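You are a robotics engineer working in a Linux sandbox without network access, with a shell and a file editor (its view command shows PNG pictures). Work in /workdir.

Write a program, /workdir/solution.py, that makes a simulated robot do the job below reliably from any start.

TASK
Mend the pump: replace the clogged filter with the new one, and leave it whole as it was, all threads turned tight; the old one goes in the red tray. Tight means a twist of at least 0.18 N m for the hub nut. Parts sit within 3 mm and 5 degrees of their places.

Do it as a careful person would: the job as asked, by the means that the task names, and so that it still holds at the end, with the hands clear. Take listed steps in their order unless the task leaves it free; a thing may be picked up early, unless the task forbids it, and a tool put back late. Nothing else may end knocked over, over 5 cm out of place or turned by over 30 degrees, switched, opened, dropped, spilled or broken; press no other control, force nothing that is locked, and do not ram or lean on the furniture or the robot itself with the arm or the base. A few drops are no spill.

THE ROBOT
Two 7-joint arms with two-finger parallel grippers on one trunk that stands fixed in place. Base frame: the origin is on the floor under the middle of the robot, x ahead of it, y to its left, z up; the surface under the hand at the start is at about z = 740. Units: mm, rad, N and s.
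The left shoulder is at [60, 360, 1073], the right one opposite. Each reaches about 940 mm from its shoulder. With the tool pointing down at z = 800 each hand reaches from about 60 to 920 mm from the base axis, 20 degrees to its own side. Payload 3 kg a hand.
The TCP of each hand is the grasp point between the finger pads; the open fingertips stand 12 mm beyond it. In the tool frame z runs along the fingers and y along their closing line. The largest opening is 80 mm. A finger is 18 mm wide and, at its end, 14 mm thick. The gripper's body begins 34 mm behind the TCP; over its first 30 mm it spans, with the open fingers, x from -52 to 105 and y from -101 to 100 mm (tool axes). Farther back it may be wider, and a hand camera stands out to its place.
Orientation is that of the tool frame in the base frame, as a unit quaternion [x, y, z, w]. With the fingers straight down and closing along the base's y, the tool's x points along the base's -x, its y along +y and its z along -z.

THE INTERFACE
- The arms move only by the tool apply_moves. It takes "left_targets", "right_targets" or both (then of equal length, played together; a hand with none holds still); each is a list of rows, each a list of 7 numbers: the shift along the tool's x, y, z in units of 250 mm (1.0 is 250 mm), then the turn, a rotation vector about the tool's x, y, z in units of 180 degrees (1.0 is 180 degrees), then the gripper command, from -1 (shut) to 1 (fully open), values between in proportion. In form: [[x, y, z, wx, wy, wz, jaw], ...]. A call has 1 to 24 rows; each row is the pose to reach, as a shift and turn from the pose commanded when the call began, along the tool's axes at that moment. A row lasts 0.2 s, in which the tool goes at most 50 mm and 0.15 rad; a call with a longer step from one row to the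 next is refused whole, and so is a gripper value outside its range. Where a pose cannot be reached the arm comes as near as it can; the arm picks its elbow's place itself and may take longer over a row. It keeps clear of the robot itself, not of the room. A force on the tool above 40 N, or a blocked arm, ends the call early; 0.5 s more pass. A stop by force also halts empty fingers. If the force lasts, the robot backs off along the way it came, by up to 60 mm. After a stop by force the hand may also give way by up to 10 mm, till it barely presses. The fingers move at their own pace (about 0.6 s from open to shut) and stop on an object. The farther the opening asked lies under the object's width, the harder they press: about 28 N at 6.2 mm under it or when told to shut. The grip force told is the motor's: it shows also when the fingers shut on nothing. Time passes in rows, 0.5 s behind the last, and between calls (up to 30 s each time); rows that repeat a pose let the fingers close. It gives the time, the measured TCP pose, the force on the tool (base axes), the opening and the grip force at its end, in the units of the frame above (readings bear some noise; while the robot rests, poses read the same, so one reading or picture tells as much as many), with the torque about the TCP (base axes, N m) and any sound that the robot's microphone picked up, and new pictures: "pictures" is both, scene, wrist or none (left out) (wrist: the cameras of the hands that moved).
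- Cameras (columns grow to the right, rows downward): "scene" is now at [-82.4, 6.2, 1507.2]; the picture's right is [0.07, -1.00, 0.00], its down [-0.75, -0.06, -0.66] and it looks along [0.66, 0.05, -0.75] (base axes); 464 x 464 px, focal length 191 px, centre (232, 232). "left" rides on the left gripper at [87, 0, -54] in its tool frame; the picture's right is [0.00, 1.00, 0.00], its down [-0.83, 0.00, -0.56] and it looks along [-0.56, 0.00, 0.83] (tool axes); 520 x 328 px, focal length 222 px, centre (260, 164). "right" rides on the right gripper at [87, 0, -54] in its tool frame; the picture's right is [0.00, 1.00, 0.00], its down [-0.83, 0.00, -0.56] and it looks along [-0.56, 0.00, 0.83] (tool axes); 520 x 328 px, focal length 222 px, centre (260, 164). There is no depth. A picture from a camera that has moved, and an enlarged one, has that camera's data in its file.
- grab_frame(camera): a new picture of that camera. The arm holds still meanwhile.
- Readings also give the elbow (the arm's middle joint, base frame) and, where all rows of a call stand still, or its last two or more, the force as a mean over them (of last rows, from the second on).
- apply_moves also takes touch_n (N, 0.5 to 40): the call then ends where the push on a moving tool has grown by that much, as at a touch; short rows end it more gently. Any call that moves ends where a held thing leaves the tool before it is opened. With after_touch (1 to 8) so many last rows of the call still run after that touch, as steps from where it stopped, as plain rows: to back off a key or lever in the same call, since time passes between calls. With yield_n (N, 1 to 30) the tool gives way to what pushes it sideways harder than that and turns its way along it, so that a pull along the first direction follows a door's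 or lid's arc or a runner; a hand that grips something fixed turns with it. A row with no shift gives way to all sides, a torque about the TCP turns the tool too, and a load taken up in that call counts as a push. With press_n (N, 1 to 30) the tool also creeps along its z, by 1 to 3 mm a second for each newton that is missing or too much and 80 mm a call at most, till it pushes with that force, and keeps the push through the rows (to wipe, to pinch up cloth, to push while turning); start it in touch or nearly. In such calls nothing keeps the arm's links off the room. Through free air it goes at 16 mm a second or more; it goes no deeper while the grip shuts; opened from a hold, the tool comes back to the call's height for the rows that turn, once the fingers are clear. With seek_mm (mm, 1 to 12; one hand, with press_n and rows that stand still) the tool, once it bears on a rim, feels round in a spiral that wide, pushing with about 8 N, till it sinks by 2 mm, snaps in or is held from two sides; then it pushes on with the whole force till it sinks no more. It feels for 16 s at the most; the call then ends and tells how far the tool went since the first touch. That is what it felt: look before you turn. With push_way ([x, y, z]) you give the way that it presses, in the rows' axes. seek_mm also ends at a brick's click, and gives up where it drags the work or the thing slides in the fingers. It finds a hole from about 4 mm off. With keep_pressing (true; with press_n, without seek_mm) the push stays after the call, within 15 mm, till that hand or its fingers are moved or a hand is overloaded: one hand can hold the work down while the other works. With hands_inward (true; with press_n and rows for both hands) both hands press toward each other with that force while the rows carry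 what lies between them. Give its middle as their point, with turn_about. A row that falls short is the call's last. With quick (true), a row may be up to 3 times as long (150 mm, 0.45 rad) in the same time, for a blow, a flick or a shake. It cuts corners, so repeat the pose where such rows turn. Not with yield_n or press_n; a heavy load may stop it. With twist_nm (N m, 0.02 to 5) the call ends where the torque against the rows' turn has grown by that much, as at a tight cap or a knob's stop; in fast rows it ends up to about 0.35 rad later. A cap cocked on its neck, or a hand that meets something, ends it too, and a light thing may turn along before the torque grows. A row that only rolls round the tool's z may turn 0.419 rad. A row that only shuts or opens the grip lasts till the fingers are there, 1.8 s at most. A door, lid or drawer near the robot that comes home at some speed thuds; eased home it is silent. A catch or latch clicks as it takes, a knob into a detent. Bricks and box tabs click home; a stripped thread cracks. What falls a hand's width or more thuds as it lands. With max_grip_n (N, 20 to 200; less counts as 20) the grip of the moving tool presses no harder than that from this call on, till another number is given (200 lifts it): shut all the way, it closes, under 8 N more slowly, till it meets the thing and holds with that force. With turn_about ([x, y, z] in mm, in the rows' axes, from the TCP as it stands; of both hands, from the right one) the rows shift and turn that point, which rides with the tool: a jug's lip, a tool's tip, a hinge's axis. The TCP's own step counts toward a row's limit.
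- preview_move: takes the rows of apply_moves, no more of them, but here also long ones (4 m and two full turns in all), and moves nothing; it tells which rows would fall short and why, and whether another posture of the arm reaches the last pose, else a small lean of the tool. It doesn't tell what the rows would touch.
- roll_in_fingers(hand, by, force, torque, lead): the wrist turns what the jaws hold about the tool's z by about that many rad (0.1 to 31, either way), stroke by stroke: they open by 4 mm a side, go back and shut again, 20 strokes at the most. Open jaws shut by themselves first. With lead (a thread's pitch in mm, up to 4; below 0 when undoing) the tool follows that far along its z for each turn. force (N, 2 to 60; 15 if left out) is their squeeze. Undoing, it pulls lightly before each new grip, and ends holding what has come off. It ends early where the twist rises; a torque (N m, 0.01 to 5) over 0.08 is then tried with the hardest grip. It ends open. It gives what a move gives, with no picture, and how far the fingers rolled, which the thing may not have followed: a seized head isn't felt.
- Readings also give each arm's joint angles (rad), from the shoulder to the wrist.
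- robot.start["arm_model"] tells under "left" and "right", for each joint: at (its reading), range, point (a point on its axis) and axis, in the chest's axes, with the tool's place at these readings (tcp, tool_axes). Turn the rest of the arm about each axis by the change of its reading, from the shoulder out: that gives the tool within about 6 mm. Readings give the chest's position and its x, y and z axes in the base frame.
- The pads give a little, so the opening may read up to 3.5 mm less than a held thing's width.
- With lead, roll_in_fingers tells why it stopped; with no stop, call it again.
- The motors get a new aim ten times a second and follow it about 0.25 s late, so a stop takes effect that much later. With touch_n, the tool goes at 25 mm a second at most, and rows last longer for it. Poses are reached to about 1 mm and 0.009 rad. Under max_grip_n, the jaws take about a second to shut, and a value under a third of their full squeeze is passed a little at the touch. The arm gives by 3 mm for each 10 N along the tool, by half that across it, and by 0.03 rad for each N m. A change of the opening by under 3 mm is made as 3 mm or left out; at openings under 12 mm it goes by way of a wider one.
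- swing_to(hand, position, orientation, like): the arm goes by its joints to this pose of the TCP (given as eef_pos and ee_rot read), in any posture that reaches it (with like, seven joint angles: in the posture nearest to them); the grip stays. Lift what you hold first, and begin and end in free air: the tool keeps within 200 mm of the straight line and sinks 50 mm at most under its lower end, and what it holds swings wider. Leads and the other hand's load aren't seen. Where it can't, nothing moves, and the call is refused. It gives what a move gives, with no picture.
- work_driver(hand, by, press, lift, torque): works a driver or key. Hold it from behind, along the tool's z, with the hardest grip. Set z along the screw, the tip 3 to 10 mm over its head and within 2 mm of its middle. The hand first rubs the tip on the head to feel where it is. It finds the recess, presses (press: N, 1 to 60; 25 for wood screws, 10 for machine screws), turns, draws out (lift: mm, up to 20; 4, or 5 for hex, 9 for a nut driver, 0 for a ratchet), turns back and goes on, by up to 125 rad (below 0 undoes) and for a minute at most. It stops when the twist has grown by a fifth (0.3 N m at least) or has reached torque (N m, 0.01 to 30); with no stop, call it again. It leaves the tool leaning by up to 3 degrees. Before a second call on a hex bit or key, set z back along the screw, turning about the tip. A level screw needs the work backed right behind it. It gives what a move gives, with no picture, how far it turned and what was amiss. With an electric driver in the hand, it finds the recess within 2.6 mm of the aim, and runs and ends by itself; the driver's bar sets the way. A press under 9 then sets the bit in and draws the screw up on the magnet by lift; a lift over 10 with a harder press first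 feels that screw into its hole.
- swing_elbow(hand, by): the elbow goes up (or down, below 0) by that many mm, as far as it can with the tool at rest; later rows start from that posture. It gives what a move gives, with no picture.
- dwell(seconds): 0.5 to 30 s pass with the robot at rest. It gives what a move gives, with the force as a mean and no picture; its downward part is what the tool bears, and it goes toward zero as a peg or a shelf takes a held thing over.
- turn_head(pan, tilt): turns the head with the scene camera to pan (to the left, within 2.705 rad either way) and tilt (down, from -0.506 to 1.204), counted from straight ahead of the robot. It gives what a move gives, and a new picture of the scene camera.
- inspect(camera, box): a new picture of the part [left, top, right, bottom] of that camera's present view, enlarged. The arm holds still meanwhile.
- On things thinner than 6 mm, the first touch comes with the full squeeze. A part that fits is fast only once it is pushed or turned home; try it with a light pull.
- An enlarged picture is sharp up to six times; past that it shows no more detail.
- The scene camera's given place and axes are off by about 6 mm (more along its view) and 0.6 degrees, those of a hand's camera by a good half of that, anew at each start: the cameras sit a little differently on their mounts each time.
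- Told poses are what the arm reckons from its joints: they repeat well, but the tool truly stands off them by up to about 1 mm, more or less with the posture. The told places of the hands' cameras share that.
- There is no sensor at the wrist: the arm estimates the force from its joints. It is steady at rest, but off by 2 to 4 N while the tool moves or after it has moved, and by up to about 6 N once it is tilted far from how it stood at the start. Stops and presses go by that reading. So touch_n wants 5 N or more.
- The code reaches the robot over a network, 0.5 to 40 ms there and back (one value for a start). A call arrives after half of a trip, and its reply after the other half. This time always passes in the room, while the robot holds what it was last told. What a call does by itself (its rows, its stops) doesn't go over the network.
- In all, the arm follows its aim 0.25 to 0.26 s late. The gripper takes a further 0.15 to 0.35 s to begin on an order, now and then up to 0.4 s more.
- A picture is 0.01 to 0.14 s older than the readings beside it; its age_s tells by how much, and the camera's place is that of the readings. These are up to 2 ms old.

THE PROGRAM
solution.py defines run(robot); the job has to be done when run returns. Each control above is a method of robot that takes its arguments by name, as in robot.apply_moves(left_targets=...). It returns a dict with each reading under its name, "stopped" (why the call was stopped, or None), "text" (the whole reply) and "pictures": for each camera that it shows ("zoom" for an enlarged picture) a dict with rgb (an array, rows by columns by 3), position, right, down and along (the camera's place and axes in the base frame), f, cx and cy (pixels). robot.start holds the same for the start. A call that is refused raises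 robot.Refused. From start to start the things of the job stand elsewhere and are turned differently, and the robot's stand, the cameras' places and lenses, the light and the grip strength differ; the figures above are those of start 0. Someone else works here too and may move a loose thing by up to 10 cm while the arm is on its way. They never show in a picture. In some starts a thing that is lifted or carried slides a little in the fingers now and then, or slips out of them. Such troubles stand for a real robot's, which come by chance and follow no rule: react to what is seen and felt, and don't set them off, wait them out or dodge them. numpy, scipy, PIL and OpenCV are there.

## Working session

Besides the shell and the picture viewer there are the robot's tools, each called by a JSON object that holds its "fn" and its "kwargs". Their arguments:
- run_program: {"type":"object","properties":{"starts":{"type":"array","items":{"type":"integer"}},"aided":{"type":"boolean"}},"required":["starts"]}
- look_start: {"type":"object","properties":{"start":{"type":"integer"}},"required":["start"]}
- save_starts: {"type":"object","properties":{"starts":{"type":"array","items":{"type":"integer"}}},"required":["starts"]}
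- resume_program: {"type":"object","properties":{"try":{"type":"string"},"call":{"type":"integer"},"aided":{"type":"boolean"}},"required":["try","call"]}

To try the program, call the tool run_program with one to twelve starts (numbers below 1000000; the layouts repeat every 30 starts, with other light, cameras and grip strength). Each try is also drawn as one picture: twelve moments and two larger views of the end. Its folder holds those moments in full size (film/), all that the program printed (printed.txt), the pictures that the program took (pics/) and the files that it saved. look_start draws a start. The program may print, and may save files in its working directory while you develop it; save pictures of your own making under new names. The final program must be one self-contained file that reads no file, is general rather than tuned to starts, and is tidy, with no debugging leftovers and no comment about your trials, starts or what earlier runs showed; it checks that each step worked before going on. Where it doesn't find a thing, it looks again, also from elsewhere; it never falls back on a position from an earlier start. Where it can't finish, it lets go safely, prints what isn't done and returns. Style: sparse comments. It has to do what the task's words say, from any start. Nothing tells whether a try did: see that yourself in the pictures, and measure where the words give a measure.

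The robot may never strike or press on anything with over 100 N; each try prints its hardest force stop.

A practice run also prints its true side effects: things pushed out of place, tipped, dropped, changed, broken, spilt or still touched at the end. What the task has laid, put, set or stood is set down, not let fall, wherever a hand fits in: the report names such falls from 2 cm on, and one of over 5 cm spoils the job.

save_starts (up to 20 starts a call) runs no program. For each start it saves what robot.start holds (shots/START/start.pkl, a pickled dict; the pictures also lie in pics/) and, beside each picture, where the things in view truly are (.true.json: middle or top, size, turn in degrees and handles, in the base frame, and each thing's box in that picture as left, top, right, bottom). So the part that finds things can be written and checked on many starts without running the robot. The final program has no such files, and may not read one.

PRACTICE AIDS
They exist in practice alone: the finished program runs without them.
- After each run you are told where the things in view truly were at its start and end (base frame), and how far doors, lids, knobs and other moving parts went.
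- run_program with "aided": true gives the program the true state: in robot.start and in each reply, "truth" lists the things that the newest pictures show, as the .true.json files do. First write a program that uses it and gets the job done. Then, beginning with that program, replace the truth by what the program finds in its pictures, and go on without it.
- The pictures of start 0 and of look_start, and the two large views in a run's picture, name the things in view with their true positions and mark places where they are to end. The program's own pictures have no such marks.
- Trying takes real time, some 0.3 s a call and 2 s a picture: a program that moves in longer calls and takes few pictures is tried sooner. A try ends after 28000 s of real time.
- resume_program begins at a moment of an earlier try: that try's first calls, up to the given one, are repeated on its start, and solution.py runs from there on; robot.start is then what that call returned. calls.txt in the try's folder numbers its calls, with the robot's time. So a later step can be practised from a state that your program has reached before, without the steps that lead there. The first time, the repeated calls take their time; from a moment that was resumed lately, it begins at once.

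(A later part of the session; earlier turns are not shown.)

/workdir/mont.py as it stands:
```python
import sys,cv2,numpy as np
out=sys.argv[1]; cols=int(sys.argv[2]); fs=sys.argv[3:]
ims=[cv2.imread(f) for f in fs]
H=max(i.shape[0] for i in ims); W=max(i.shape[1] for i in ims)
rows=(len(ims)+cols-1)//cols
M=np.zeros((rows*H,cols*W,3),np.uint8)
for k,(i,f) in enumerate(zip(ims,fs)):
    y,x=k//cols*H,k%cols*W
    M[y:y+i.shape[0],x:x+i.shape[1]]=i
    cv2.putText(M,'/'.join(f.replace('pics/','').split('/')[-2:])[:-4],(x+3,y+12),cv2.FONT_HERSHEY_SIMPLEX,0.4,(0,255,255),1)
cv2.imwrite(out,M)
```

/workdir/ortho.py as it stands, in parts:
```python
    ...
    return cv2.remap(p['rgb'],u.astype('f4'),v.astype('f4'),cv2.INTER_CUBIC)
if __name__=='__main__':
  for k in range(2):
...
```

```bash
cd /workdir; df -h . | tail -1; mkdir -p keep; cp runs/007_start0/pics/02[789]_* runs/007_start0/pics/031_* keep/ ; rm -rf runs/007_start0/pics 2>&1 | head -3; df -h . | tail -1; head -25 runs/007_start0/calls.txt | tail -7; python3 mont.py pics/m.png 2 keep/027_right.png keep/028_right.png keep/029_zoom.png keep/031_right.png
```

```text
/dev/vda        252G  9.0G   73G  12% /
/dev/vda        252G  1.5G   80G   2% /
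19 192.5 s grab_frame
20 194.0 s apply_moves
21 194.0 s inspect
22 195.8 s apply_moves
23 196.4 s apply_moves
24 197.2 s apply_moves
25 197.9 s apply_moves
```

View /workdir/pics/m.png

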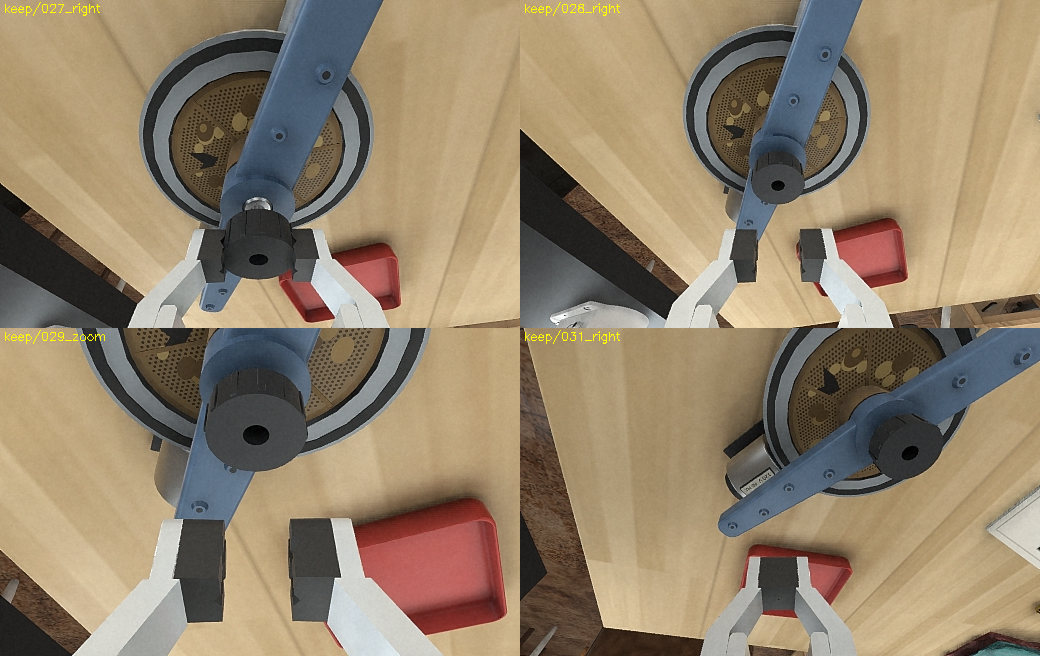

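```bash
cd /workdir; cat > lib.py <<'E'
import numpy as np, json, cv2, time, pickle
from scipy.spatial.transform import Rotation as Rot
DOWN=np.diag([-1.,1.,-1.])
def rz(a): return Rot.from_rotvec([0,0,a]).as_matrix()
def ry(a): return Rot.from_rotvec([0,a,0]).as_matrix()
def wrap(a): return (a+np.pi)%(2*np.pi)-np.pi
class Bot:
    def __init__(s,robot,calls=250,wall=900):
        s.r=robot; s.last=robot.start; s.n=0; s.calls=calls; s.t0=time.time(); s.wall=wall
        s.jaw={h:(-1 if robot.start[h+'_grip_force']>5 else min(1,robot.start[h+'_finger_gap']/40-1)) for h in('left','right')}
        s.log=[]
    def call(s,name,**kw):
        s.n+=1
        if s.n>s.calls or time.time()-s.t0>s.wall: raise RuntimeError('budget')
        r=getattr(s.r,name)(**kw)
        if 'left_eef_pos' in r: s.last=r
        return r
    def pose(s,h):
        return np.array(s.last[h+'_eef_pos'],float),Rot.from_quat(s.last[h+'_ee_rot']).as_matrix()
    def yaw(s,h):
        p,R=s.pose(h); sg=1 if h=='left' else -1
        guess=np.arctan2(p[1]-sg*360,p[0]-60)+sg*s.last[h+'_joint angles'][6]
        y=np.arctan2(-R[0,1],R[1,1])
        return guess+wrap(y-guess)
    def rows(s,h,rows,**kw):
        return s.call('apply_moves',**{h+'_targets':[[float(v) for v in r] for r in rows]},**kw)
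    def go(s,h,p=None,yaw=None,pitch=0,gap=None,step=45,hold=1,**kw):
        p0,R0=s.pose(h); y0=s.yaw(h)
        p=p0 if p is None else np.array(p,float); yaw=y0 if yaw is None else yaw
        if gap is not None: s.jaw[h]=gap/40-1
        t0=Rot.from_matrix((rz(y0)@DOWN).T@R0).as_rotvec(); t1=np.array([0,pitch,0.])
        n=max(1,int(np.ceil(max(np.linalg.norm(p-p0)/step,(abs(yaw-y0)+np.linalg.norm(t1-t0))/0.14))))
        path=[(p0+(p-p0)*f,rz(y0+(yaw-y0)*f)@DOWN@Rot.from_rotvec(t0+(t1-t0)*f).as_matrix()) for f in np.arange(1,n+1)/n]
        path+=[path[-1]]*hold
        pics=kw.pop('pictures','none')
        for k in range(0,len(path),21):
            pa,Ra=s.pose(h)
            rows=[[*(Ra.T@(q-pa)/250),*(Rot.from_matrix(Ra.T@R).as_rotvec()/np.pi),s.jaw[h]] for q,R in path[k:k+21]]
            r=s.rows(h,rows,pictures=pics if k+21>=len(path) else 'none',**kw)
            if r['stopped'] or any('out of reach' in k for k in r): break
        return r
    def grip(s,h,gap,**kw):
        s.jaw[h]=gap/40-1
        return s.rows(h,[[0]*6+[s.jaw[h]]],**kw)
    def snap(s,h,tag,box=None):
        r=s.call('inspect',camera=h,box=box) if box else s.call('grab_frame',camera=h)
        pic=r['pictures']['zoom' if box else h]
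        s.log.append(dict(tag=tag,hand=h,pic=pic,pose=s.pose(h),truth=r.get('truth'),gap=s.last[h+'_finger_gap']))
        pickle.dump(s.log[-1],open(f'snap_{len(s.log):03d}_{tag}.pkl','wb'))
        return r
def short(r,h,tag=''):
    print(tag,r['time_s'],r['stopped'],r[h+'_eef_pos'],r[h+'_ee_rot'],'F',r[h+'_contact_force'],'T',r[h+'_wrist_torque'],'gap',r[h+'_finger_gap'],r[h+'_grip_force'],'q7',r[h+'_joint angles'][6])
    ex=[(k,v) for k,v in r.items() if not k.startswith(('left_','right_','chest','head','text','pictures','truth','time_s','stopped','left joints','right joints'))]
    if ex: print('     ',ex)
def tr(r,*names):
    for t in r.get('truth',[]):
        if t['name'] in names: print('      TRUE',t['name'],t['centre'],t['yaw'],t['tilt'],t['foot_top_z'])
E
cat > solution.py <<'E'
import sys; sys.path.insert(0,'/workdir')
from lib import *
def run(robot):
    b=Bot(robot); h='right'
    c=np.array([596.,35,0]); Z=np.array([0,0,1.])
    for z,yaw in((960,0),(890,0),(890,1.6),(890,3.2),(960,3.2)):
        b.go(h,c+z*Z,yaw,gap=46); b.snap(h,'whole')
    r=b.go(h,c+890*Z,-0.8); short(r,h)
    r=b.go(h,c+861.5*Z,-0.8,step=10,touch_n=8); short(r,h,'down'); b.snap(h,'atnut')
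    S=4.8
    for i in range(9):
        r=b.grip(h,0); short(r,h,'grip')
        try:
            r=b.rows(h,[[0,0,-1.25*S/6.283*(k+1)/12/250,0,0,-S*(k+1)/12/np.pi,-1] for k in range(12)])
        except robot.Refused as e:
            print('refused',e)
            r=b.rows(h,[[0,0,0,0,0,-S*(k+1)/12/np.pi,-1] for k in range(12)])
        short(r,h,'turn'); tr(b.snap(h,'undo'),'hub nut','blue spray arm','dishwasher pump')
        b.grip(h,46)
        if i==8: break
        r=b.rows(h,[[0,0,0,0,0,S*(k+1)/12/np.pi,b.jaw[h]] for k in range(12)])
        r=b.go(h,c+(861.5+min(7,(i+1)*.95))*Z,-0.8,hold=0); short(r,h,'back')
    r=b.go(h,c+867.5*Z,0.); short(r,h,'back'); b.snap(h,'loose')
    print('wall',time.time()-b.t0)
E
```

```text
(no output)
```

{"fn": "run_program", "kwargs": {"starts": [0], "aided": true}}

```text
start 0: the program ran to its end; ended at 108 s after 69 calls; force stops 0; side effects: none; picture: runs/008_start0/film.png
truly, at the start (base frame, mm): dishwasher pump middle [585.0, 19.0, 801.0], turned -125.0 degrees; new filter middle [736.0, 318.0, 763.0], turned 151.0 degrees; blue spray arm middle [596.0, 35.0, 838.0], turned -125.0 degrees; hub nut middle [596.0, 35.0, 857.0], turned -125.0 degrees; clogged filter middle [596.0, 35.0, 809.0], turned -125.0 degrees; dwp scrap top [642.0, -278.0, 744.0], turned -85.0 degrees; red tray middle [642.0, -278.0, 752.0], turned -85.0 degrees; spare part board middle [662.0, 315.0, 744.0], turned -99.0 degrees
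truly, at the end (base frame, mm): dishwasher pump middle [585.0, 19.0, 801.0], turned -125.0 degrees; new filter middle [736.0, 318.0, 763.0], turned 151.0 degrees; blue spray arm middle [596.0, 35.0, 838.0], turned -125.0 degrees; hub nut middle [596.0, 35.0, 864.0], turned -172.0 degrees; clogged filter middle [596.0, 35.0, 809.0], turned -125.0 degrees; dwp scrap top [642.0, -278.0, 744.0], turned -85.0 degrees; spare part board middle [662.0, 315.0, 744.0], turned -99.0 degrees; red tray middle [642.0, -278.0, 752.0], turned -85.0 degrees; pump leaflet middle [996.0, 132.0, 873.0], turned -95.0 degrees
.7, 34.7, 866.3] [0.387, 0.922, 0.0, 0.001] F [0.0, 0.4, -0.9] T [-0.08, 0.05, -0.11] gap 46.0 0.0 q7 1.489
grip 68.5 None [595.9, 34.2, 866.1] [0.387, 0.922, -0.001, 0.0] F [-0.8, -2.7, -0.5] T [-0.05, -0.12, -0.05] gap 31.5 28.3 q7 1.489
turn 71.3 None [594.9, 34.2, 867.4] [0.907, 0.42, 0.0, 0.001] F [-7.8, -4.8, 0.7] T [-0.09, 0.07, -0.08] gap 31.5 27.8 q7 -2.913
      TRUE dishwasher pump [585.0, 19.0, 801.0] -125.0 0 [740.0, 862.0]
      TRUE blue spray arm [596.0, 35.0, 838.0] -125.0 0 [828.0, 847.0]
      TRUE hub nut [596.0, 35.0, 862.0] 82.0 0 [853.0, 872.0]
back 76.5 None [595.8, 35.0, 867.0] [0.387, 0.922, 0.0, 0.0] F [0.2, 1.1, 0.4] T [-0.13, 0.1, -0.11] gap 45.6 0.1 q7 1.473
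grip 78.1 None [595.8, 34.5, 866.9] [0.387, 0.922, -0.002, -0.001] F [-2.4, -2.1, 0.8] T [-0.04, 0.05, -0.09] gap 31.9 27.9 q7 1.473
turn 81.1 None [595.0, 34.4, 868.0] [0.907, 0.421, -0.003, -0.002] F [-5.2, -2.4, -0.6] T [-0.12, -0.05, 0.04] gap 31.9 28.0 q7 -2.922
      TRUE dishwasher pump [585.0, 19.0, 801.0] -125.0 0 [740.0, 862.0]
      TRUE blue spray arm [596.0, 35.0, 838.0] -125.0 0 [828.0, 847.0]
      TRUE hub nut [596.0, 35.0, 863.0] -3.0 0 [854.0, 873.0]
back 86.3 None [595.4, 35.1, 867.8] [0.386, 0.922, 0.0, 0.003] F [0.1, 0.9, -0.4] T [-0.07, 0.03, -0.11] gap 46.0 0.1 q7 1.478
grip 87.9 None [595.3, 34.9, 867.9] [0.386, 0.922, 0.0, 0.003] F [-0.7, 0.3, -0.3] T [-0.12, 0.07, -0.09] gap 32.3 28.1 q7 1.478
turn 90.8 None [595.6, 34.9, 868.9] [0.907, 0.422, 0.003, 0.001] F [0.1, 1.1, 1.8] T [-0.28, 0.0, -0.04] gap 32.3 27.9 q7 -2.913
      TRUE dishwasher pump [585.0, 19.0, 801.0] -125.0 0 [740.0, 862.0]
      TRUE blue spray arm [596.0, 35.0, 838.0] -125.0 0 [828.0, 847.0]
      TRUE hub nut [596.0, 35.0, 864.0] -87.0 0 [855.0, 874.0]
back 95.5 None [595.5, 34.5, 868.6] [0.39, 0.921, 0.001, 0.0] F [0.5, 0.4, 0.4] T [-0.17, 0.02, -0.02] gap 46.4 0.1 q7 1.477
grip 97.1 None [595.4, 34.6, 868.3] [0.39, 0.921, 0.0, -0.001] F [0.1, -0.2, 0.5] T [-0.1, -0.01, 0.01] gap 32.3 28.0 q7 1.477
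turn 100.0 None [595.4, 34.3, 869.2] [0.909, 0.418, 0.003, 0.0] F [0.0, 0.3, -0.4] T [-0.09, 0.0, -0.04] gap 32.3 28.3 q7 -2.909
      TRUE dishwasher pump [585.0, 19.0, 801.0] -125.0 0 [740.0, 862.0]
      TRUE blue spray arm [596.0, 35.0, 838.0] -125.0 0 [828.0, 847.0]
      TRUE hub nut [596.0, 34.0, 865.0] -172.0 0 [855.0, 875.0]
back 108.1 None [596.9, 34.0, 867.5] [-0.002, 1.0, 0.0, 0.002] F [-0.1, -0.5, 0.2] T [-0.1, 0.03, -0.13] gap 46.4 0.2 q7 0.745
wall 127.25184535980225
```

```bash
cd /workdir; D=$(ls -d runs/* | tail -1); echo $D; cut -c1-260 $D/printed.txt | head -70; ls $D | head -40
```

```text
runs/008_start0
 17.8 None [595.8, 34.1, 889.8] [0.391, 0.92, 0.0, 0.0] F [-0.2, 0.0, 0.2] T [-0.09, -0.03, -0.01] gap 46.0 0.0 q7 1.48
down 19.6 None [595.9, 35.5, 861.3] [0.389, 0.921, 0.0, 0.0] F [-0.6, 2.0, -1.0] T [-0.2, 0.03, -0.09] gap 46.0 0.0 q7 1.482
grip 21.4 None [595.2, 34.6, 861.2] [0.387, 0.922, -0.001, 0.0] F [-3.7, -0.9, 0.0] T [-0.14, 0.02, -0.15] gap 31.9 27.8 q7 1.477
turn 24.3 None [595.6, 34.9, 862.2] [0.909, 0.418, 0.0, -0.002] F [-3.4, -1.1, 0.6] T [-0.21, 0.19, -0.02] gap 31.9 27.8 q7 -2.902
      TRUE dishwasher pump [585.0, 19.0, 801.0] -125.0 0 [740.0, 862.0]
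      TRUE blue spray arm [596.0, 35.0, 838.0] -125.0 0 [828.0, 847.0]
      TRUE hub nut [596.0, 35.0, 858.0] 150.0 0 [848.0, 867.0]
back 29.5 None [596.3, 35.8, 862.5] [0.387, 0.922, -0.004, 0.0] F [0.5, 1.8, -0.3] T [-0.3, 0.0, -0.18] gap 46.0 0.0 q7 1.478
grip 31.1 None [595.6, 34.3, 862.7] [0.388, 0.922, -0.004, -0.002] F [-1.2, -2.7, 1.0] T [-0.29, 0.12, -0.11] gap 30.8 28.1 q7 1.477
turn 34.0 None [595.2, 34.4, 864.0] [0.907, 0.421, -0.001, 0.001] F [-4.3, -4.3, -0.1] T [-0.06, 0.02, -0.05] gap 30.8 26.6 q7 -2.909
      TRUE dishwasher pump [585.0, 19.0, 801.0] -125.0 0 [740.0, 862.0]
      TRUE blue spray arm [596.0, 35.0, 838.0] -125.0 0 [828.0, 847.0]
      TRUE hub nut [596.0, 35.0, 859.0] 69.0 0 [849.0, 868.0]
back 39.1 None [595.6, 35.2, 863.9] [0.387, 0.922, -0.001, 0.001] F [0.1, 1.4, -1.0] T [-0.15, 0.09, -0.08] gap 45.6 0.0 q7 1.477
grip 40.7 None [595.1, 34.8, 862.7] [0.383, 0.924, -0.001, -0.001] F [-2.2, -0.8, 1.0] T [-0.13, 0.11, -0.05] gap 30.0 28.8 q7 1.47
turn 43.6 None [595.5, 34.8, 864.0] [0.906, 0.423, 0.0, 0.002] F [-0.8, -1.9, -0.7] T [-0.19, 0.1, 0.02] gap 30.0 27.7 q7 -2.913
      TRUE dishwasher pump [585.0, 19.0, 801.0] -125.0 0 [740.0, 862.0]
      TRUE blue spray arm [596.0, 35.0, 838.0] -125.0 0 [828.0, 847.0]
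      TRUE hub nut [596.0, 35.0, 860.0] -17.0 0 [850.0, 869.0]
back 48.4 None [595.7, 36.2, 864.5] [0.386, 0.923, 0.0, 0.001] F [0.9, 1.1, 1.3] T [-0.24, 0.09, -0.14] gap 46.4 0.1 q7 1.477
grip 50.0 None [594.5, 35.3, 863.7] [0.386, 0.923, -0.001, 0.002] F [-1.4, 0.5, 1.4] T [-0.23, 0.28, -0.12] gap 30.8 28.1 q7 1.48
turn 52.9 None [595.5, 34.5, 864.9] [0.907, 0.422, 0.001, 0.001] F [-1.6, -2.0, 0.9] T [-0.19, 0.04, -0.11] gap 30.0 25.8 q7 -2.913
      TRUE dishwasher pump [585.0, 19.0, 801.0] -125.0 0 [740.0, 862.0]
      TRUE blue spray arm [596.0, 35.0, 838.0] -125.0 0 [828.0, 847.0]
      TRUE hub nut [596.0, 35.0, 860.0] -107.0 0 [851.0, 870.0]
back 57.4 None [595.9, 34.9, 865.3] [0.385, 0.923, 0.0, 0.001] F [-1.6, 0.1, 1.3] T [0.01, -0.05, -0.08] gap 46.4 0.1 q7 1.484
grip 59.2 None [595.4, 34.5, 865.1] [0.385, 0.923, 0.0, 0.001] F [-3.7, -0.8, 1.6] T [-0.15, -0.04, -0.11] gap 31.2 27.9 q7 1.484
turn 62.1 None [595.4, 34.5, 866.4] [0.907, 0.422, 0.0, 0.001] F [-1.8, -1.0, 1.8] T [-0.12, 0.3, 0.01] gap 30.8 27.7 q7 -2.915
      TRUE dishwasher pump [585.0, 19.0, 801.0] -125.0 0 [740.0, 862.0]
      TRUE blue spray arm [596.0, 35.0, 838.0] -125.0 0 [828.0, 847.0]
      TRUE hub nut [596.0, 35.0, 861.0] 168.0 0 [852.0, 871.0]
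back 66.8 None [595.7, 34.7, 866.3] [0.387, 0.922, 0.0, 0.001] F [0.0, 0.4, -0.9] T [-0.08, 0.05, -0.11] gap 46.0 0.0 q7 1.489
grip 68.5 None [595.9, 34.2, 866.1] [0.387, 0.922, -0.001, 0.0] F [-0.8, -2.7, -0.5] T [-0.05, -0.12, -0.05] gap 31.5 28.3 q7 1.489
turn 71.3 None [594.9, 34.2, 867.4] [0.907, 0.42, 0.0, 0.001] F [-7.8, -4.8, 0.7] T [-0.09, 0.07, -0.08] gap 31.5 27.8 q7 -2.913
      TRUE dishwasher pump [585.0, 19.0, 801.0] -125.0 0 [740.0, 862.0]
      TRUE blue spray arm [596.0, 35.0, 838.0] -125.0 0 [828.0, 847.0]
      TRUE hub nut [596.0, 35.0, 862.0] 82.0 0 [853.0, 872.0]
back 76.5 None [595.8, 35.0, 867.0] [0.387, 0.922, 0.0, 0.0] F [0.2, 1.1, 0.4] T [-0.13, 0.1, -0.11] gap 45.6 0.1 q7 1.473
grip 78.1 None [595.8, 34.5, 866.9] [0.387, 0.922, -0.002, -0.001] F [-2.4, -2.1, 0.8] T [-0.04, 0.05, -0.09] gap 31.9 27.9 q7 1.473
turn 81.1 None [595.0, 34.4, 868.0] [0.907, 0.421, -0.003, -0.002] F [-5.2, -2.4, -0.6] T [-0.12, -0.05, 0.04] gap 31.9 28.0 q7 -2.922
      TRUE dishwasher pump [585.0, 19.0, 801.0] -125.0 0 [740.0, 862.0]
      TRUE blue spray arm [596.0, 35.0, 838.0] -125.0 0 [828.0, 847.0]
      TRUE hub nut [596.0, 35.0, 863.0] -3.0 0 [854.0, 873.0]
back 86.3 None [595.4, 35.1, 867.8] [0.386, 0.922, 0.0, 0.003] F [0.1, 0.9, -0.4] T [-0.07, 0.03, -0.11] gap 46.0 0.1 q7 1.478
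grip 87.9 None [595.3, 34.9, 867.9] [0.386, 0.922, 0.0, 0.003] F [-0.7, 0.3, -0.3] T [-0.12, 0.07, -0.09] gap 32.3 28.1 q7 1.478
turn 90.8 None [595.6, 34.9, 868.9] [0.907, 0.422, 0.003, 0.001] F [0.1, 1.1, 1.8] T [-0.28, 0.0, -0.04] gap 32.3 27.9 q7 -2.913
      TRUE dishwasher pump [585.0, 19.0, 801.0] -125.0 0 [740.0, 862.0]
      TRUE blue spray arm [596.0, 35.0, 838.0] -125.0 0 [828.0, 847.0]
      TRUE hub nut [596.0, 35.0, 864.0] -87.0 0 [855.0, 874.0]
back 95.5 None [595.5, 34.5, 868.6] [0.39, 0.921, 0.001, 0.0] F [0.5, 0.4, 0.4] T [-0.17, 0.02, -0.02] gap 46.4 0.1 q7 1.477
grip 97.1 None [595.4, 34.6, 868.3] [0.39, 0.921, 0.0, -0.001] F [0.1, -0.2, 0.5] T [-0.1, -0.01, 0.01] gap 32.3 28.0 q7 1.477
turn 100.0 None [595.4, 34.3, 869.2] [0.909, 0.418, 0.003, 0.0] F [0.0, 0.3, -0.4] T [-0.09, 0.0, -0.04] gap 32.3 28.3 q7 -2.909
      TRUE dishwasher pump [585.0, 19.0, 801.0] -125.0 0 [740.0, 862.0]
      TRUE blue spray arm [596.0, 35.0, 838.0] -125.0 0 [828.0, 847.0]
      TRUE hub nut [596.0, 34.0, 865.0] -172.0 0 [855.0, 875.0]
back 108.1 None [596.9, 34.0, 867.5] [-0.002, 1.0, 0.0, 0.002] F [-0.1, -0.5, 0.2] T [-0.1, 0.03, -0.13] gap 46.4 0.2 q7 0.745
wall 127.25184535980225
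calls.txt
film
film.png
pics
printed.txt
snap_001_whole.pkl
snap_002_whole.pkl
snap_003_whole.pkl
snap_004_whole.pkl
snap_005_whole.pkl
snap_006_atnut.pkl
snap_007_undo.pkl
snap_008_undo.pkl
snap_009_undo.pkl
snap_010_undo.pkl
snap_011_undo.pkl
snap_012_undo.pkl
snap_013_undo.pkl
snap_014_undo.pkl
snap_015_undo.pkl
snap_016_loose.pkl
solution.py
```

```bash
cd /workdir; cat > solution.py <<'E'
import sys; sys.path.insert(0,'/workdir')
from lib import *
def run(robot):
    b=Bot(robot,calls=120); h='right'
    c=np.array([595.6,34.7,0]); Z=np.array([0,0,1.])
    def st(tag,*names,box=None):
        short(b.last,h,tag); tr(b.snap(h,tag,box),*names)
    N,A,F='hub nut','blue spray arm','clogged filter'
    b.go(h,c+868.5*Z,0.); b.grip(h,0); st('nutgrip',N)
    b.go(h,c+880*Z,0.,step=3,touch_n=8); st('nutup',N)
    b.go(h,c+905*Z,0.,step=10); st('nutup',N)
    b.go(h,[430,-100,905],0.); st('nutcarry',N)
    b.go(h,[430,-100,765],0.); st('nutcarry',N)
    b.go(h,[430,-100,748],0.,step=2,touch_n=6); st('nutdown',N)
    b.grip(h,50)
    b.go(h,[430,-100,800],0.); st('nutpark',N)
    b.go(h,[430,-100,900],0.); st('nutpark',N)
    ya=np.radians(55)
    b.go(h,c+900*Z,ya,gap=62); st('arm',A); st('armzoom',box=[200,130,320,230])
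    b.go(h,c+841*Z,ya,step=10,touch_n=8); st('atarm',A)
    b.grip(h,0); st('armgrip',A)
    b.go(h,c+885*Z,ya,step=4,touch_n=8); st('armup',A)
    b.go(h,c+905*Z,ya); st('armup',A)
    b.go(h,[370,-280,905],np.pi/2); st('armcarry',A)
    b.go(h,[370,-280,765],np.pi/2); st('armcarry',A)
    b.go(h,[370,-280,745],np.pi/2,step=2,touch_n=6); st('armdown',A)
    b.grip(h,62)
    b.go(h,[370,-280,810],np.pi/2); st('armpark',A)
    b.go(h,[370,-280,900],np.pi/2); st('armpark',A)
    b.go(h,c+890*Z,0.,gap=60); st('old',F); st('oldzoom',box=[180,100,340,240])
    b.go(h,c+818*Z,0.,step=10,touch_n=8); st('atold',F)
    b.grip(h,0); st('oldgrip',F)
    b.go(h,c+900*Z,0,step=4,touch_n=8); st('oldup',F)
    b.go(h,[642,-278,900],0.); st('oldcarry',F)
    b.go(h,[642,-278,780],0.); st('oldcarry',F)
    b.go(h,[642,-278,760],0.,step=2,touch_n=6); st('olddown',F)
    b.grip(h,60)
    b.go(h,[642,-278,900],0.); st('oldtray',F)
    b.go(h,[560,-360,1050],0.)
    h='left'
    for z,yaw in((960,0),(890,0),(890,-1.6),(890,-3.2),(960,-3.2)):
        b.go(h,c+z*Z,yaw); b.snap(h,'bare')
    b.go(h,[596,160,930],-np.pi/2)
    b.go(h,[596,140,890],-np.pi/2,pitch=-0.55); st('side'); st('sidezoom',box=[200,80,320,220])
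    b.go(h,[596,200,930],0)
    print('wall',time.time()-b.t0)
E
```

```text
(no output)
```

{"fn": "resume_program", "kwargs": {"try": "runs/008_start0", "call": 69, "aided": true}}

```text
start 0: the program ran to its end; ended at 183 s after 74 calls; force stops 0; side effects: none; picture: runs/009_start0/film.png
truly, at the start (base frame, mm): dishwasher pump middle [585.0, 19.0, 801.0], turned -125.0 degrees; new filter middle [736.0, 318.0, 763.0], turned 151.0 degrees; blue spray arm middle [596.0, 35.0, 838.0], turned -125.0 degrees; hub nut middle [596.0, 35.0, 857.0], turned -125.0 degrees; clogged filter middle [596.0, 35.0, 809.0], turned -125.0 degrees; dwp scrap top [642.0, -278.0, 744.0], turned -85.0 degrees; red tray middle [642.0, -278.0, 752.0], turned -85.0 degrees; spare part board middle [662.0, 315.0, 744.0], turned -99.0 degrees
truly, at the end (base frame, mm): dishwasher pump middle [585.0, 19.0, 801.0], turned -125.0 degrees; new filter middle [736.0, 318.0, 763.0], turned 151.0 degrees; blue spray arm middle [370.0, -280.0, 750.0], turned -90.0 degrees; hub nut middle [431.0, -99.0, 749.0], turned -173.0 degrees; clogged filter middle [643.0, -278.0, 759.0], turned -117.0 degrees; dwp scrap top [642.0, -278.0, 744.0], turned -85.0 degrees; spare part board middle [662.0, 315.0, 744.0], turned -99.0 degrees; red tray middle [642.0, -278.0, 752.0], turned -85.0 degrees; pump leaflet middle [996.0, 132.0, 873.0], turned -95.0 degrees
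, -0.001] F [-0.4, 0.5, -0.7] T [-0.14, 0.02, -0.17] gap 61.6 0.1 q7 -1.501
      TRUE blue spray arm [370.0, -280.0, 750.0] -90.0 0 [740.0, 759.0]
old 145.4 None [596.2, 34.2, 888.1] [0.002, 1.0, -0.001, -0.002] F [1.2, 1.0, 1.1] T [-0.17, 0.17, -0.19] gap 61.6 0.1 q7 0.822
      TRUE clogged filter [596.0, 35.0, 810.0] -125.0 0 [794.0, 825.0]
oldzoom 145.4 None [596.2, 34.2, 888.1] [0.002, 1.0, -0.001, -0.002] F [1.2, 1.0, 1.1] T [-0.17, 0.17, -0.19] gap 61.6 0.1 q7 0.822
atold 148.8 stopped in row 9 (right hand): the force on the tool changed by as much as was asked; the commanded pose now lies on the row's line, as far along as the tool got [595.6, 34.9, 827.2] [0.001, 1.0, 0.0, -0.001] F [1.5, 0.4, 1.1] T [-0.1, 0.27, -0.07] gap 61.6 0.0 q7 0.845
      TRUE clogged filter [596.0, 35.0, 810.0] -125.0 0 [794.0, 825.0]
oldgrip 150.4 None [595.6, 34.9, 827.2] [0.001, 1.0, 0.0, -0.001] F [1.2, 0.7, 0.6] T [-0.11, 0.25, -0.06] gap 40.7 27.7 q7 0.845
      TRUE clogged filter [596.0, 35.0, 810.0] -125.0 0 [794.0, 825.0]
oldup 154.9 None [595.4, 35.2, 899.7] [0.001, 1.0, 0.0, -0.001] F [0.2, 0.9, -1.5] T [-0.2, 0.06, -0.11] gap 40.3 26.1 q7 0.81
      TRUE clogged filter [596.0, 35.0, 882.0] -121.0 0 [867.0, 898.0]
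oldcarry 157.3 None [642.7, -278.8, 900.1] [0.001, 1.0, 0.0, 0.001] F [0.4, 0.6, -2.9] T [-0.14, 0.06, -0.14] gap 40.3 26.6 q7 0.248
      TRUE clogged filter [643.0, -279.0, 883.0] -121.0 0 [867.0, 899.0]
oldcarry 158.6 None [642.6, -277.6, 780.4] [0.0, 1.0, 0.0, 0.001] F [1.6, 0.8, -0.9] T [-0.12, 0.13, -0.14] gap 39.5 24.9 q7 0.339
      TRUE clogged filter [643.0, -278.0, 763.0] -117.0 0 [747.0, 779.0]
olddown 160.1 stopped in row 5 (right hand): the force on the tool changed by as much as was asked; the commanded pose now lies on the row's line, as far along as the tool got [642.8, -277.3, 777.1] [0.0, 1.0, 0.0, 0.001] F [2.0, 1.0, -0.7] T [-0.16, 0.14, -0.13] gap 39.1 25.0 q7 0.339
      TRUE clogged filter [643.0, -278.0, 760.0] -117.0 0 [744.0, 775.0]
oldtray 162.3 None [641.7, -277.9, 900.0] [0.001, 1.0, 0.0, 0.001] F [0.0, -0.9, -1.5] T [-0.08, -0.01, -0.07] gap 60.4 0.0 q7 0.257
      TRUE clogged filter [643.0, -278.0, 759.0] -117.0 0 [744.0, 775.0]
side 179.4 None [595.5, 140.5, 890.3] [0.681, 0.68, -0.192, 0.192] F [0.3, -1.6, -0.2] T [-0.01, -0.05, 0.03] gap 80.2 0.1 q7 -1.691
sidezoom 179.4 None [595.5, 140.5, 890.3] [0.681, 0.68, -0.192, 0.192] F [0.3, -1.6, -0.2] T [-0.01, -0.05, 0.03] gap 80.2 0.1 q7 -1.691
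wall 81.1357593536377
```

```bash
cd /workdir; D=$(ls -d runs/* | tail -1); echo $D; cut -c1-200 $D/printed.txt | head -70; cat > snaps.py <<'E'
import sys,glob,pickle,cv2,numpy as np,re
def mont(ims,labels,cols,out,scale=1):
    H=max(i.shape[0] for i in ims); W=max(i.shape[1] for i in ims)
    rows=(len(ims)+cols-1)//cols
    M=np.zeros((rows*H,cols*W,3),np.uint8)
    for k,(i,f) in enumerate(zip(ims,labels)):
        y,x=k//cols*H,k%cols*W
        M[y:y+i.shape[0],x:x+i.shape[1]]=i
        cv2.putText(M,f,(x+3,y+14),cv2.FONT_HERSHEY_SIMPLEX,0.5,(255,255,0),1)
    if scale!=1: M=cv2.resize(M,None,fx=scale,fy=scale,interpolation=cv2.INTER_AREA)
    cv2.imwrite(out,M[...,::-1])
if __name__=='__main__':
    fs=[f for f in sorted(glob.glob(sys.argv[1]+'/snap_*.pkl')) if re.search(sys.argv[2],f.split('/')[-1])]
    mont([pickle.load(open(f,'rb'))['pic']['rgb'] for f in fs],[f.split('snap_')[1][:-4] for f in fs],3,'pics/m.png')
E
python3 snaps.py $D '002|007|009|010|012|014|018|020|021|023|024|028'
```

```text
runs/009_start0
nutgrip 110.2 None [595.6, 34.3, 868.1] [0.001, 1.0, 0.0, -0.001] F [0.0, -0.7, -1.0] T [0.0, 0.04, -0.1] gap 32.7 28.4 q7 0.749
      TRUE hub nut [596.0, 34.0, 864.0] -173.0 0 [855.0, 874.0]
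nutup 111.7 None [595.4, 35.5, 879.4] [0.001, 1.0, 0.0, -0.001] F [0.1, 1.3, -0.4] T [-0.2, 0.04, -0.12] gap 32.7 28.4 q7 0.747
      TRUE hub nut [596.0, 35.0, 876.0] -173.0 0 [866.0, 885.0]
nutup 113.0 None [595.3, 34.4, 905.3] [0.001, 1.0, 0.0, -0.001] F [-2.4, 0.3, -0.9] T [-0.08, -0.19, -0.1] gap 32.7 28.1 q7 0.738
      TRUE hub nut [596.0, 34.0, 902.0] -173.0 0 [892.0, 911.0]
nutcarry 114.7 None [430.8, -101.2, 904.8] [-0.003, 1.0, -0.002, 0.003] F [0.9, 1.2, -1.4] T [-0.23, 0.18, -0.11] gap 32.7 28.0 q7 0.618
      TRUE hub nut [431.0, -101.0, 901.0] -173.0 0 [891.0, 911.0]
nutcarry 116.2 None [429.0, -99.5, 764.5] [-0.002, 1.0, 0.0, 0.0] F [1.5, 1.1, -0.3] T [-0.17, 0.18, -0.13] gap 32.7 27.8 q7 0.806
      TRUE hub nut [429.0, -99.0, 761.0] -173.0 0 [751.0, 770.0]
nutdown 118.5 stopped in row 9 (right hand): the force on the tool changed by as much as was asked; the commanded pose now lies on the row's line, as far along as the tool got [430.4, -98.6, 753.3] [0
      TRUE hub nut [431.0, -99.0, 750.0] -173.0 0 [740.0, 759.0]
nutpark 120.7 None [429.8, -101.2, 800.0] [-0.001, 1.0, 0.001, 0.0] F [-1.5, -0.4, -0.3] T [0.0, -0.15, -0.07] gap 49.8 0.0 q7 0.759
      TRUE hub nut [431.0, -99.0, 749.0] -173.0 0 [740.0, 759.0]
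nutpark 122.0 None [429.9, -99.8, 900.4] [-0.002, 1.0, 0.001, 0.0] F [2.1, -0.6, 0.2] T [0.0, 0.24, -0.17] gap 49.8 0.0 q7 0.616
      TRUE hub nut [431.0, -99.0, 749.0] -173.0 0 [740.0, 759.0]
arm 124.2 None [596.6, 33.5, 898.1] [-0.461, 0.887, 0.001, -0.001] F [0.5, 0.1, -0.5] T [-0.01, 0.06, -0.03] gap 61.9 0.1 q7 -0.169
      TRUE blue spray arm [596.0, 35.0, 838.0] -125.0 0 [828.0, 847.0]
armzoom 124.2 None [596.6, 33.5, 898.1] [-0.461, 0.887, 0.001, -0.001] F [0.5, 0.1, -0.5] T [-0.01, 0.06, -0.03] gap 61.9 0.1 q7 -0.169
atarm 127.2 None [596.0, 34.8, 841.8] [-0.46, 0.888, 0.0, 0.001] F [-0.2, 0.2, 2.9] T [-0.11, -0.07, -0.02] gap 61.9 0.1 q7 -0.143
      TRUE blue spray arm [596.0, 35.0, 838.0] -125.0 0 [828.0, 847.0]
armgrip 128.8 None [596.0, 34.8, 841.9] [-0.46, 0.888, 0.0, 0.001] F [0.0, 0.5, 2.7] T [-0.11, -0.05, -0.02] gap 41.8 28.0 q7 -0.143
      TRUE blue spray arm [596.0, 35.0, 838.0] -125.0 0 [828.0, 847.0]
armup 131.7 None [595.2, 34.8, 884.8] [-0.46, 0.888, 0.0, 0.001] F [-0.4, -0.2, -0.7] T [-0.04, 0.03, -0.12] gap 41.8 27.8 q7 -0.161
      TRUE blue spray arm [596.0, 35.0, 880.0] -125.0 0 [871.0, 890.0]
armup 132.6 None [595.9, 35.5, 905.7] [-0.464, 0.886, -0.002, -0.003] F [-0.1, -0.3, -0.8] T [-0.03, -0.02, -0.05] gap 41.8 27.8 q7 -0.176
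      TRUE blue spray arm [596.0, 35.0, 901.0] -124.0 0 [891.0, 912.0]
armcarry 135.3 None [369.7, -280.7, 903.7] [0.707, -0.707, -0.001, -0.003] F [-0.8, 0.9, -2.1] T [-0.19, -0.01, -0.13] gap 41.8 27.5 q7 -1.454
      TRUE blue spray arm [370.0, -281.0, 899.0] -90.0 0 [889.0, 909.0]
armcarry 136.8 None [370.2, -280.2, 764.8] [-0.707, 0.707, 0.001, -0.001] F [-0.4, 2.1, 0.6] T [-0.25, -0.08, -0.12] gap 41.8 28.1 q7 -0.974
      TRUE blue spray arm [371.0, -280.0, 760.0] -90.0 0 [750.0, 770.0]
armdown 138.8 stopped in row 7 (right hand): the force on the tool changed by as much as was asked; the commanded pose now lies on the row's line, as far along as the tool got [369.6, -280.1, 754.0] [
      TRUE blue spray arm [370.0, -280.0, 750.0] -90.0 0 [740.0, 759.0]
armpark 141.0 None [369.6, -279.7, 810.1] [0.707, -0.707, 0.001, -0.001] F [1.3, 0.5, -1.5] T [-0.04, 0.23, -0.06] gap 61.6 0.0 q7 -1.223
      TRUE blue spray arm [370.0, -280.0, 750.0] -90.0 0 [740.0, 759.0]
armpark 142.2 None [370.4, -279.8, 900.1] [0.707, -0.707, 0.001, -0.001] F [-0.4, 0.5, -0.7] T [-0.14, 0.02, -0.17] gap 61.6 0.1 q7 -1.501
      TRUE blue spray arm [370.0, -280.0, 750.0] -90.0 0 [740.0, 759.0]
old 145.4 None [596.2, 34.2, 888.1] [0.002, 1.0, -0.001, -0.002] F [1.2, 1.0, 1.1] T [-0.17, 0.17, -0.19] gap 61.6 0.1 q7 0.822
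      TRUE clogged filter [596.0, 35.0, 810.0] -125.0 0 [794.0, 825.0]
oldzoom 145.4 None [596.2, 34.2, 888.1] [0.002, 1.0, -0.001, -0.002] F [1.2, 1.0, 1.1] T [-0.17, 0.17, -0.19] gap 61.6 0.1 q7 0.822
atold 148.8 stopped in row 9 (right hand): the force on the tool changed by as much as was asked; the commanded pose now lies on the row's line, as far along as the tool got [595.6, 34.9, 827.2] [0.00
      TRUE clogged filter [596.0, 35.0, 810.0] -125.0 0 [794.0, 825.0]
oldgrip 150.4 None [595.6, 34.9, 827.2] [0.001, 1.0, 0.0, -0.001] F [1.2, 0.7, 0.6] T [-0.11, 0.25, -0.06] gap 40.7 27.7 q7 0.845
      TRUE clogged filter [596.0, 35.0, 810.0] -125.0 0 [794.0, 825.0]
oldup 154.9 None [595.4, 35.2, 899.7] [0.001, 1.0, 0.0, -0.001] F [0.2, 0.9, -1.5] T [-0.2, 0.06, -0.11] gap 40.3 26.1 q7 0.81
      TRUE clogged filter [596.0, 35.0, 882.0] -121.0 0 [867.0, 898.0]
oldcarry 157.3 None [642.7, -278.8, 900.1] [0.001, 1.0, 0.0, 0.001] F [0.4, 0.6, -2.9] T [-0.14, 0.06, -0.14] gap 40.3 26.6 q7 0.248
      TRUE clogged filter [643.0, -279.0, 883.0] -121.0 0 [867.0, 899.0]
oldcarry 158.6 None [642.6, -277.6, 780.4] [0.0, 1.0, 0.0, 0.001] F [1.6, 0.8, -0.9] T [-0.12, 0.13, -0.14] gap 39.5 24.9 q7 0.339
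      TRUE clogged filter [643.0, -278.0, 763.0] -117.0 0 [747.0, 779.0]
olddown 160.1 stopped in row 5 (right hand): the force on the tool changed by as much as was asked; the commanded pose now lies on the row's line, as far along as the tool got [642.8, -277.3, 777.1] [
      TRUE clogged filter [643.0, -278.0, 760.0] -117.0 0 [744.0, 775.0]
oldtray 162.3 None [641.7, -277.9, 900.0] [0.001, 1.0, 0.0, 0.001] F [0.0, -0.9, -1.5] T [-0.08, -0.01, -0.07] gap 60.4 0.0 q7 0.257
      TRUE clogged filter [643.0, -278.0, 759.0] -117.0 0 [744.0, 775.0]
side 179.4 None [595.5, 140.5, 890.3] [0.681, 0.68, -0.192, 0.192] F [0.3, -1.6, -0.2] T [-0.01, -0.05, 0.03] gap 80.2 0.1 q7 -1.691
sidezoom 179.4 None [595.5, 140.5, 890.3] [0.681, 0.68, -0.192, 0.192] F [0.3, -1.6, -0.2] T [-0.01, -0.05, 0.03] gap 80.2 0.1 q7 -1.691
wall 81.1357593536377
```

View /workdir/pics/m.png

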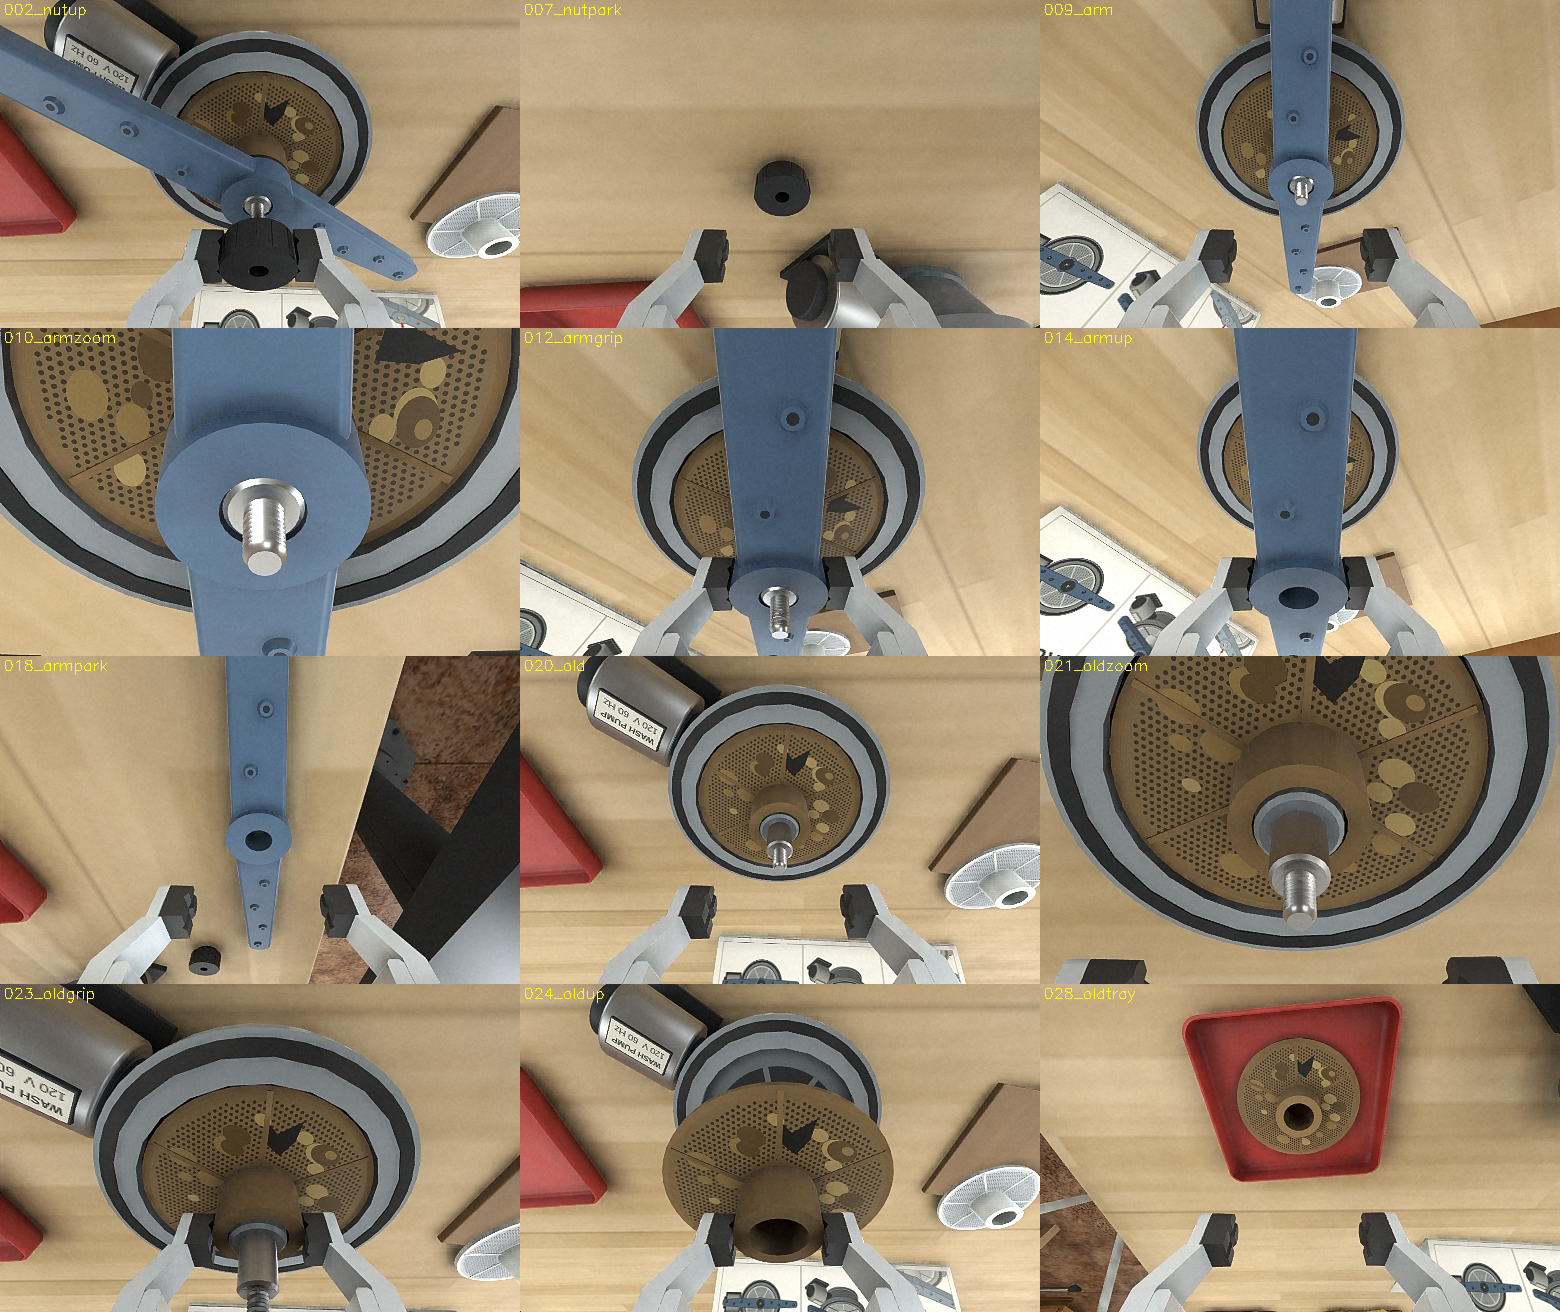

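```bash
cd /workdir; python3 snaps.py runs/009_start0 '029|030|031|034|035|008'; python3 - <<'E'
import pickle,numpy as np
from scipy.spatial.transform import Rotation as Rot
np.set_printoptions(precision=3,suppress=True)
for h in('left','right'):
    M=[]
    for s in range(30):
        d=pickle.load(open(f'shots/{s}/start.pkl','rb')); p=d['pictures'][h]
        R=Rot.from_quat(d[h+'_ee_rot']).as_matrix()
        M.append([*R.T@(p['position']-d[h+'_eef_pos']),*R.T@p['along'],*R.T@p['right'],p['f'],p['cx'],p['cy'],d['pictures']['scene']['f']])
    M=np.array(M); print(h,M.mean(0),M.std(0),M.min(0),M.max(0),sep='\n')
E
```

```text
left
[ 86.503   0.004 -52.404  -0.562   0.      0.827  -0.      1.     -0.
 222.3   260.    164.    200.31 ]
[ 0.573  0.515  0.396  0.001  0.001  0.001  0.001  0.     0.001  0.
  0.     0.    17.345]
[ 84.8    -1.    -52.873  -0.565  -0.002   0.825  -0.002   1.     -0.002
 222.3   260.    164.    172.9  ]
[ 87.5     0.9   -50.6    -0.561   0.003   0.828   0.001   1.      0.001
 222.3   260.    164.    235.3  ]
right
[ 86.623   0.017 -54.252  -0.562   0.      0.827  -0.      1.     -0.
 222.3   260.    164.    200.31 ]
[ 0.21   0.228  0.138  0.001  0.001  0.001  0.001  0.     0.001  0.
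  0.     0.    17.345]
[ 86.192  -0.4   -54.6    -0.564  -0.002   0.826  -0.002   1.     -0.003
 222.3   260.    164.    172.9  ]
[ 87.      0.409 -54.     -0.561   0.003   0.828   0.002   1.      0.002
 222.3   260.    164.    235.3  ]
```

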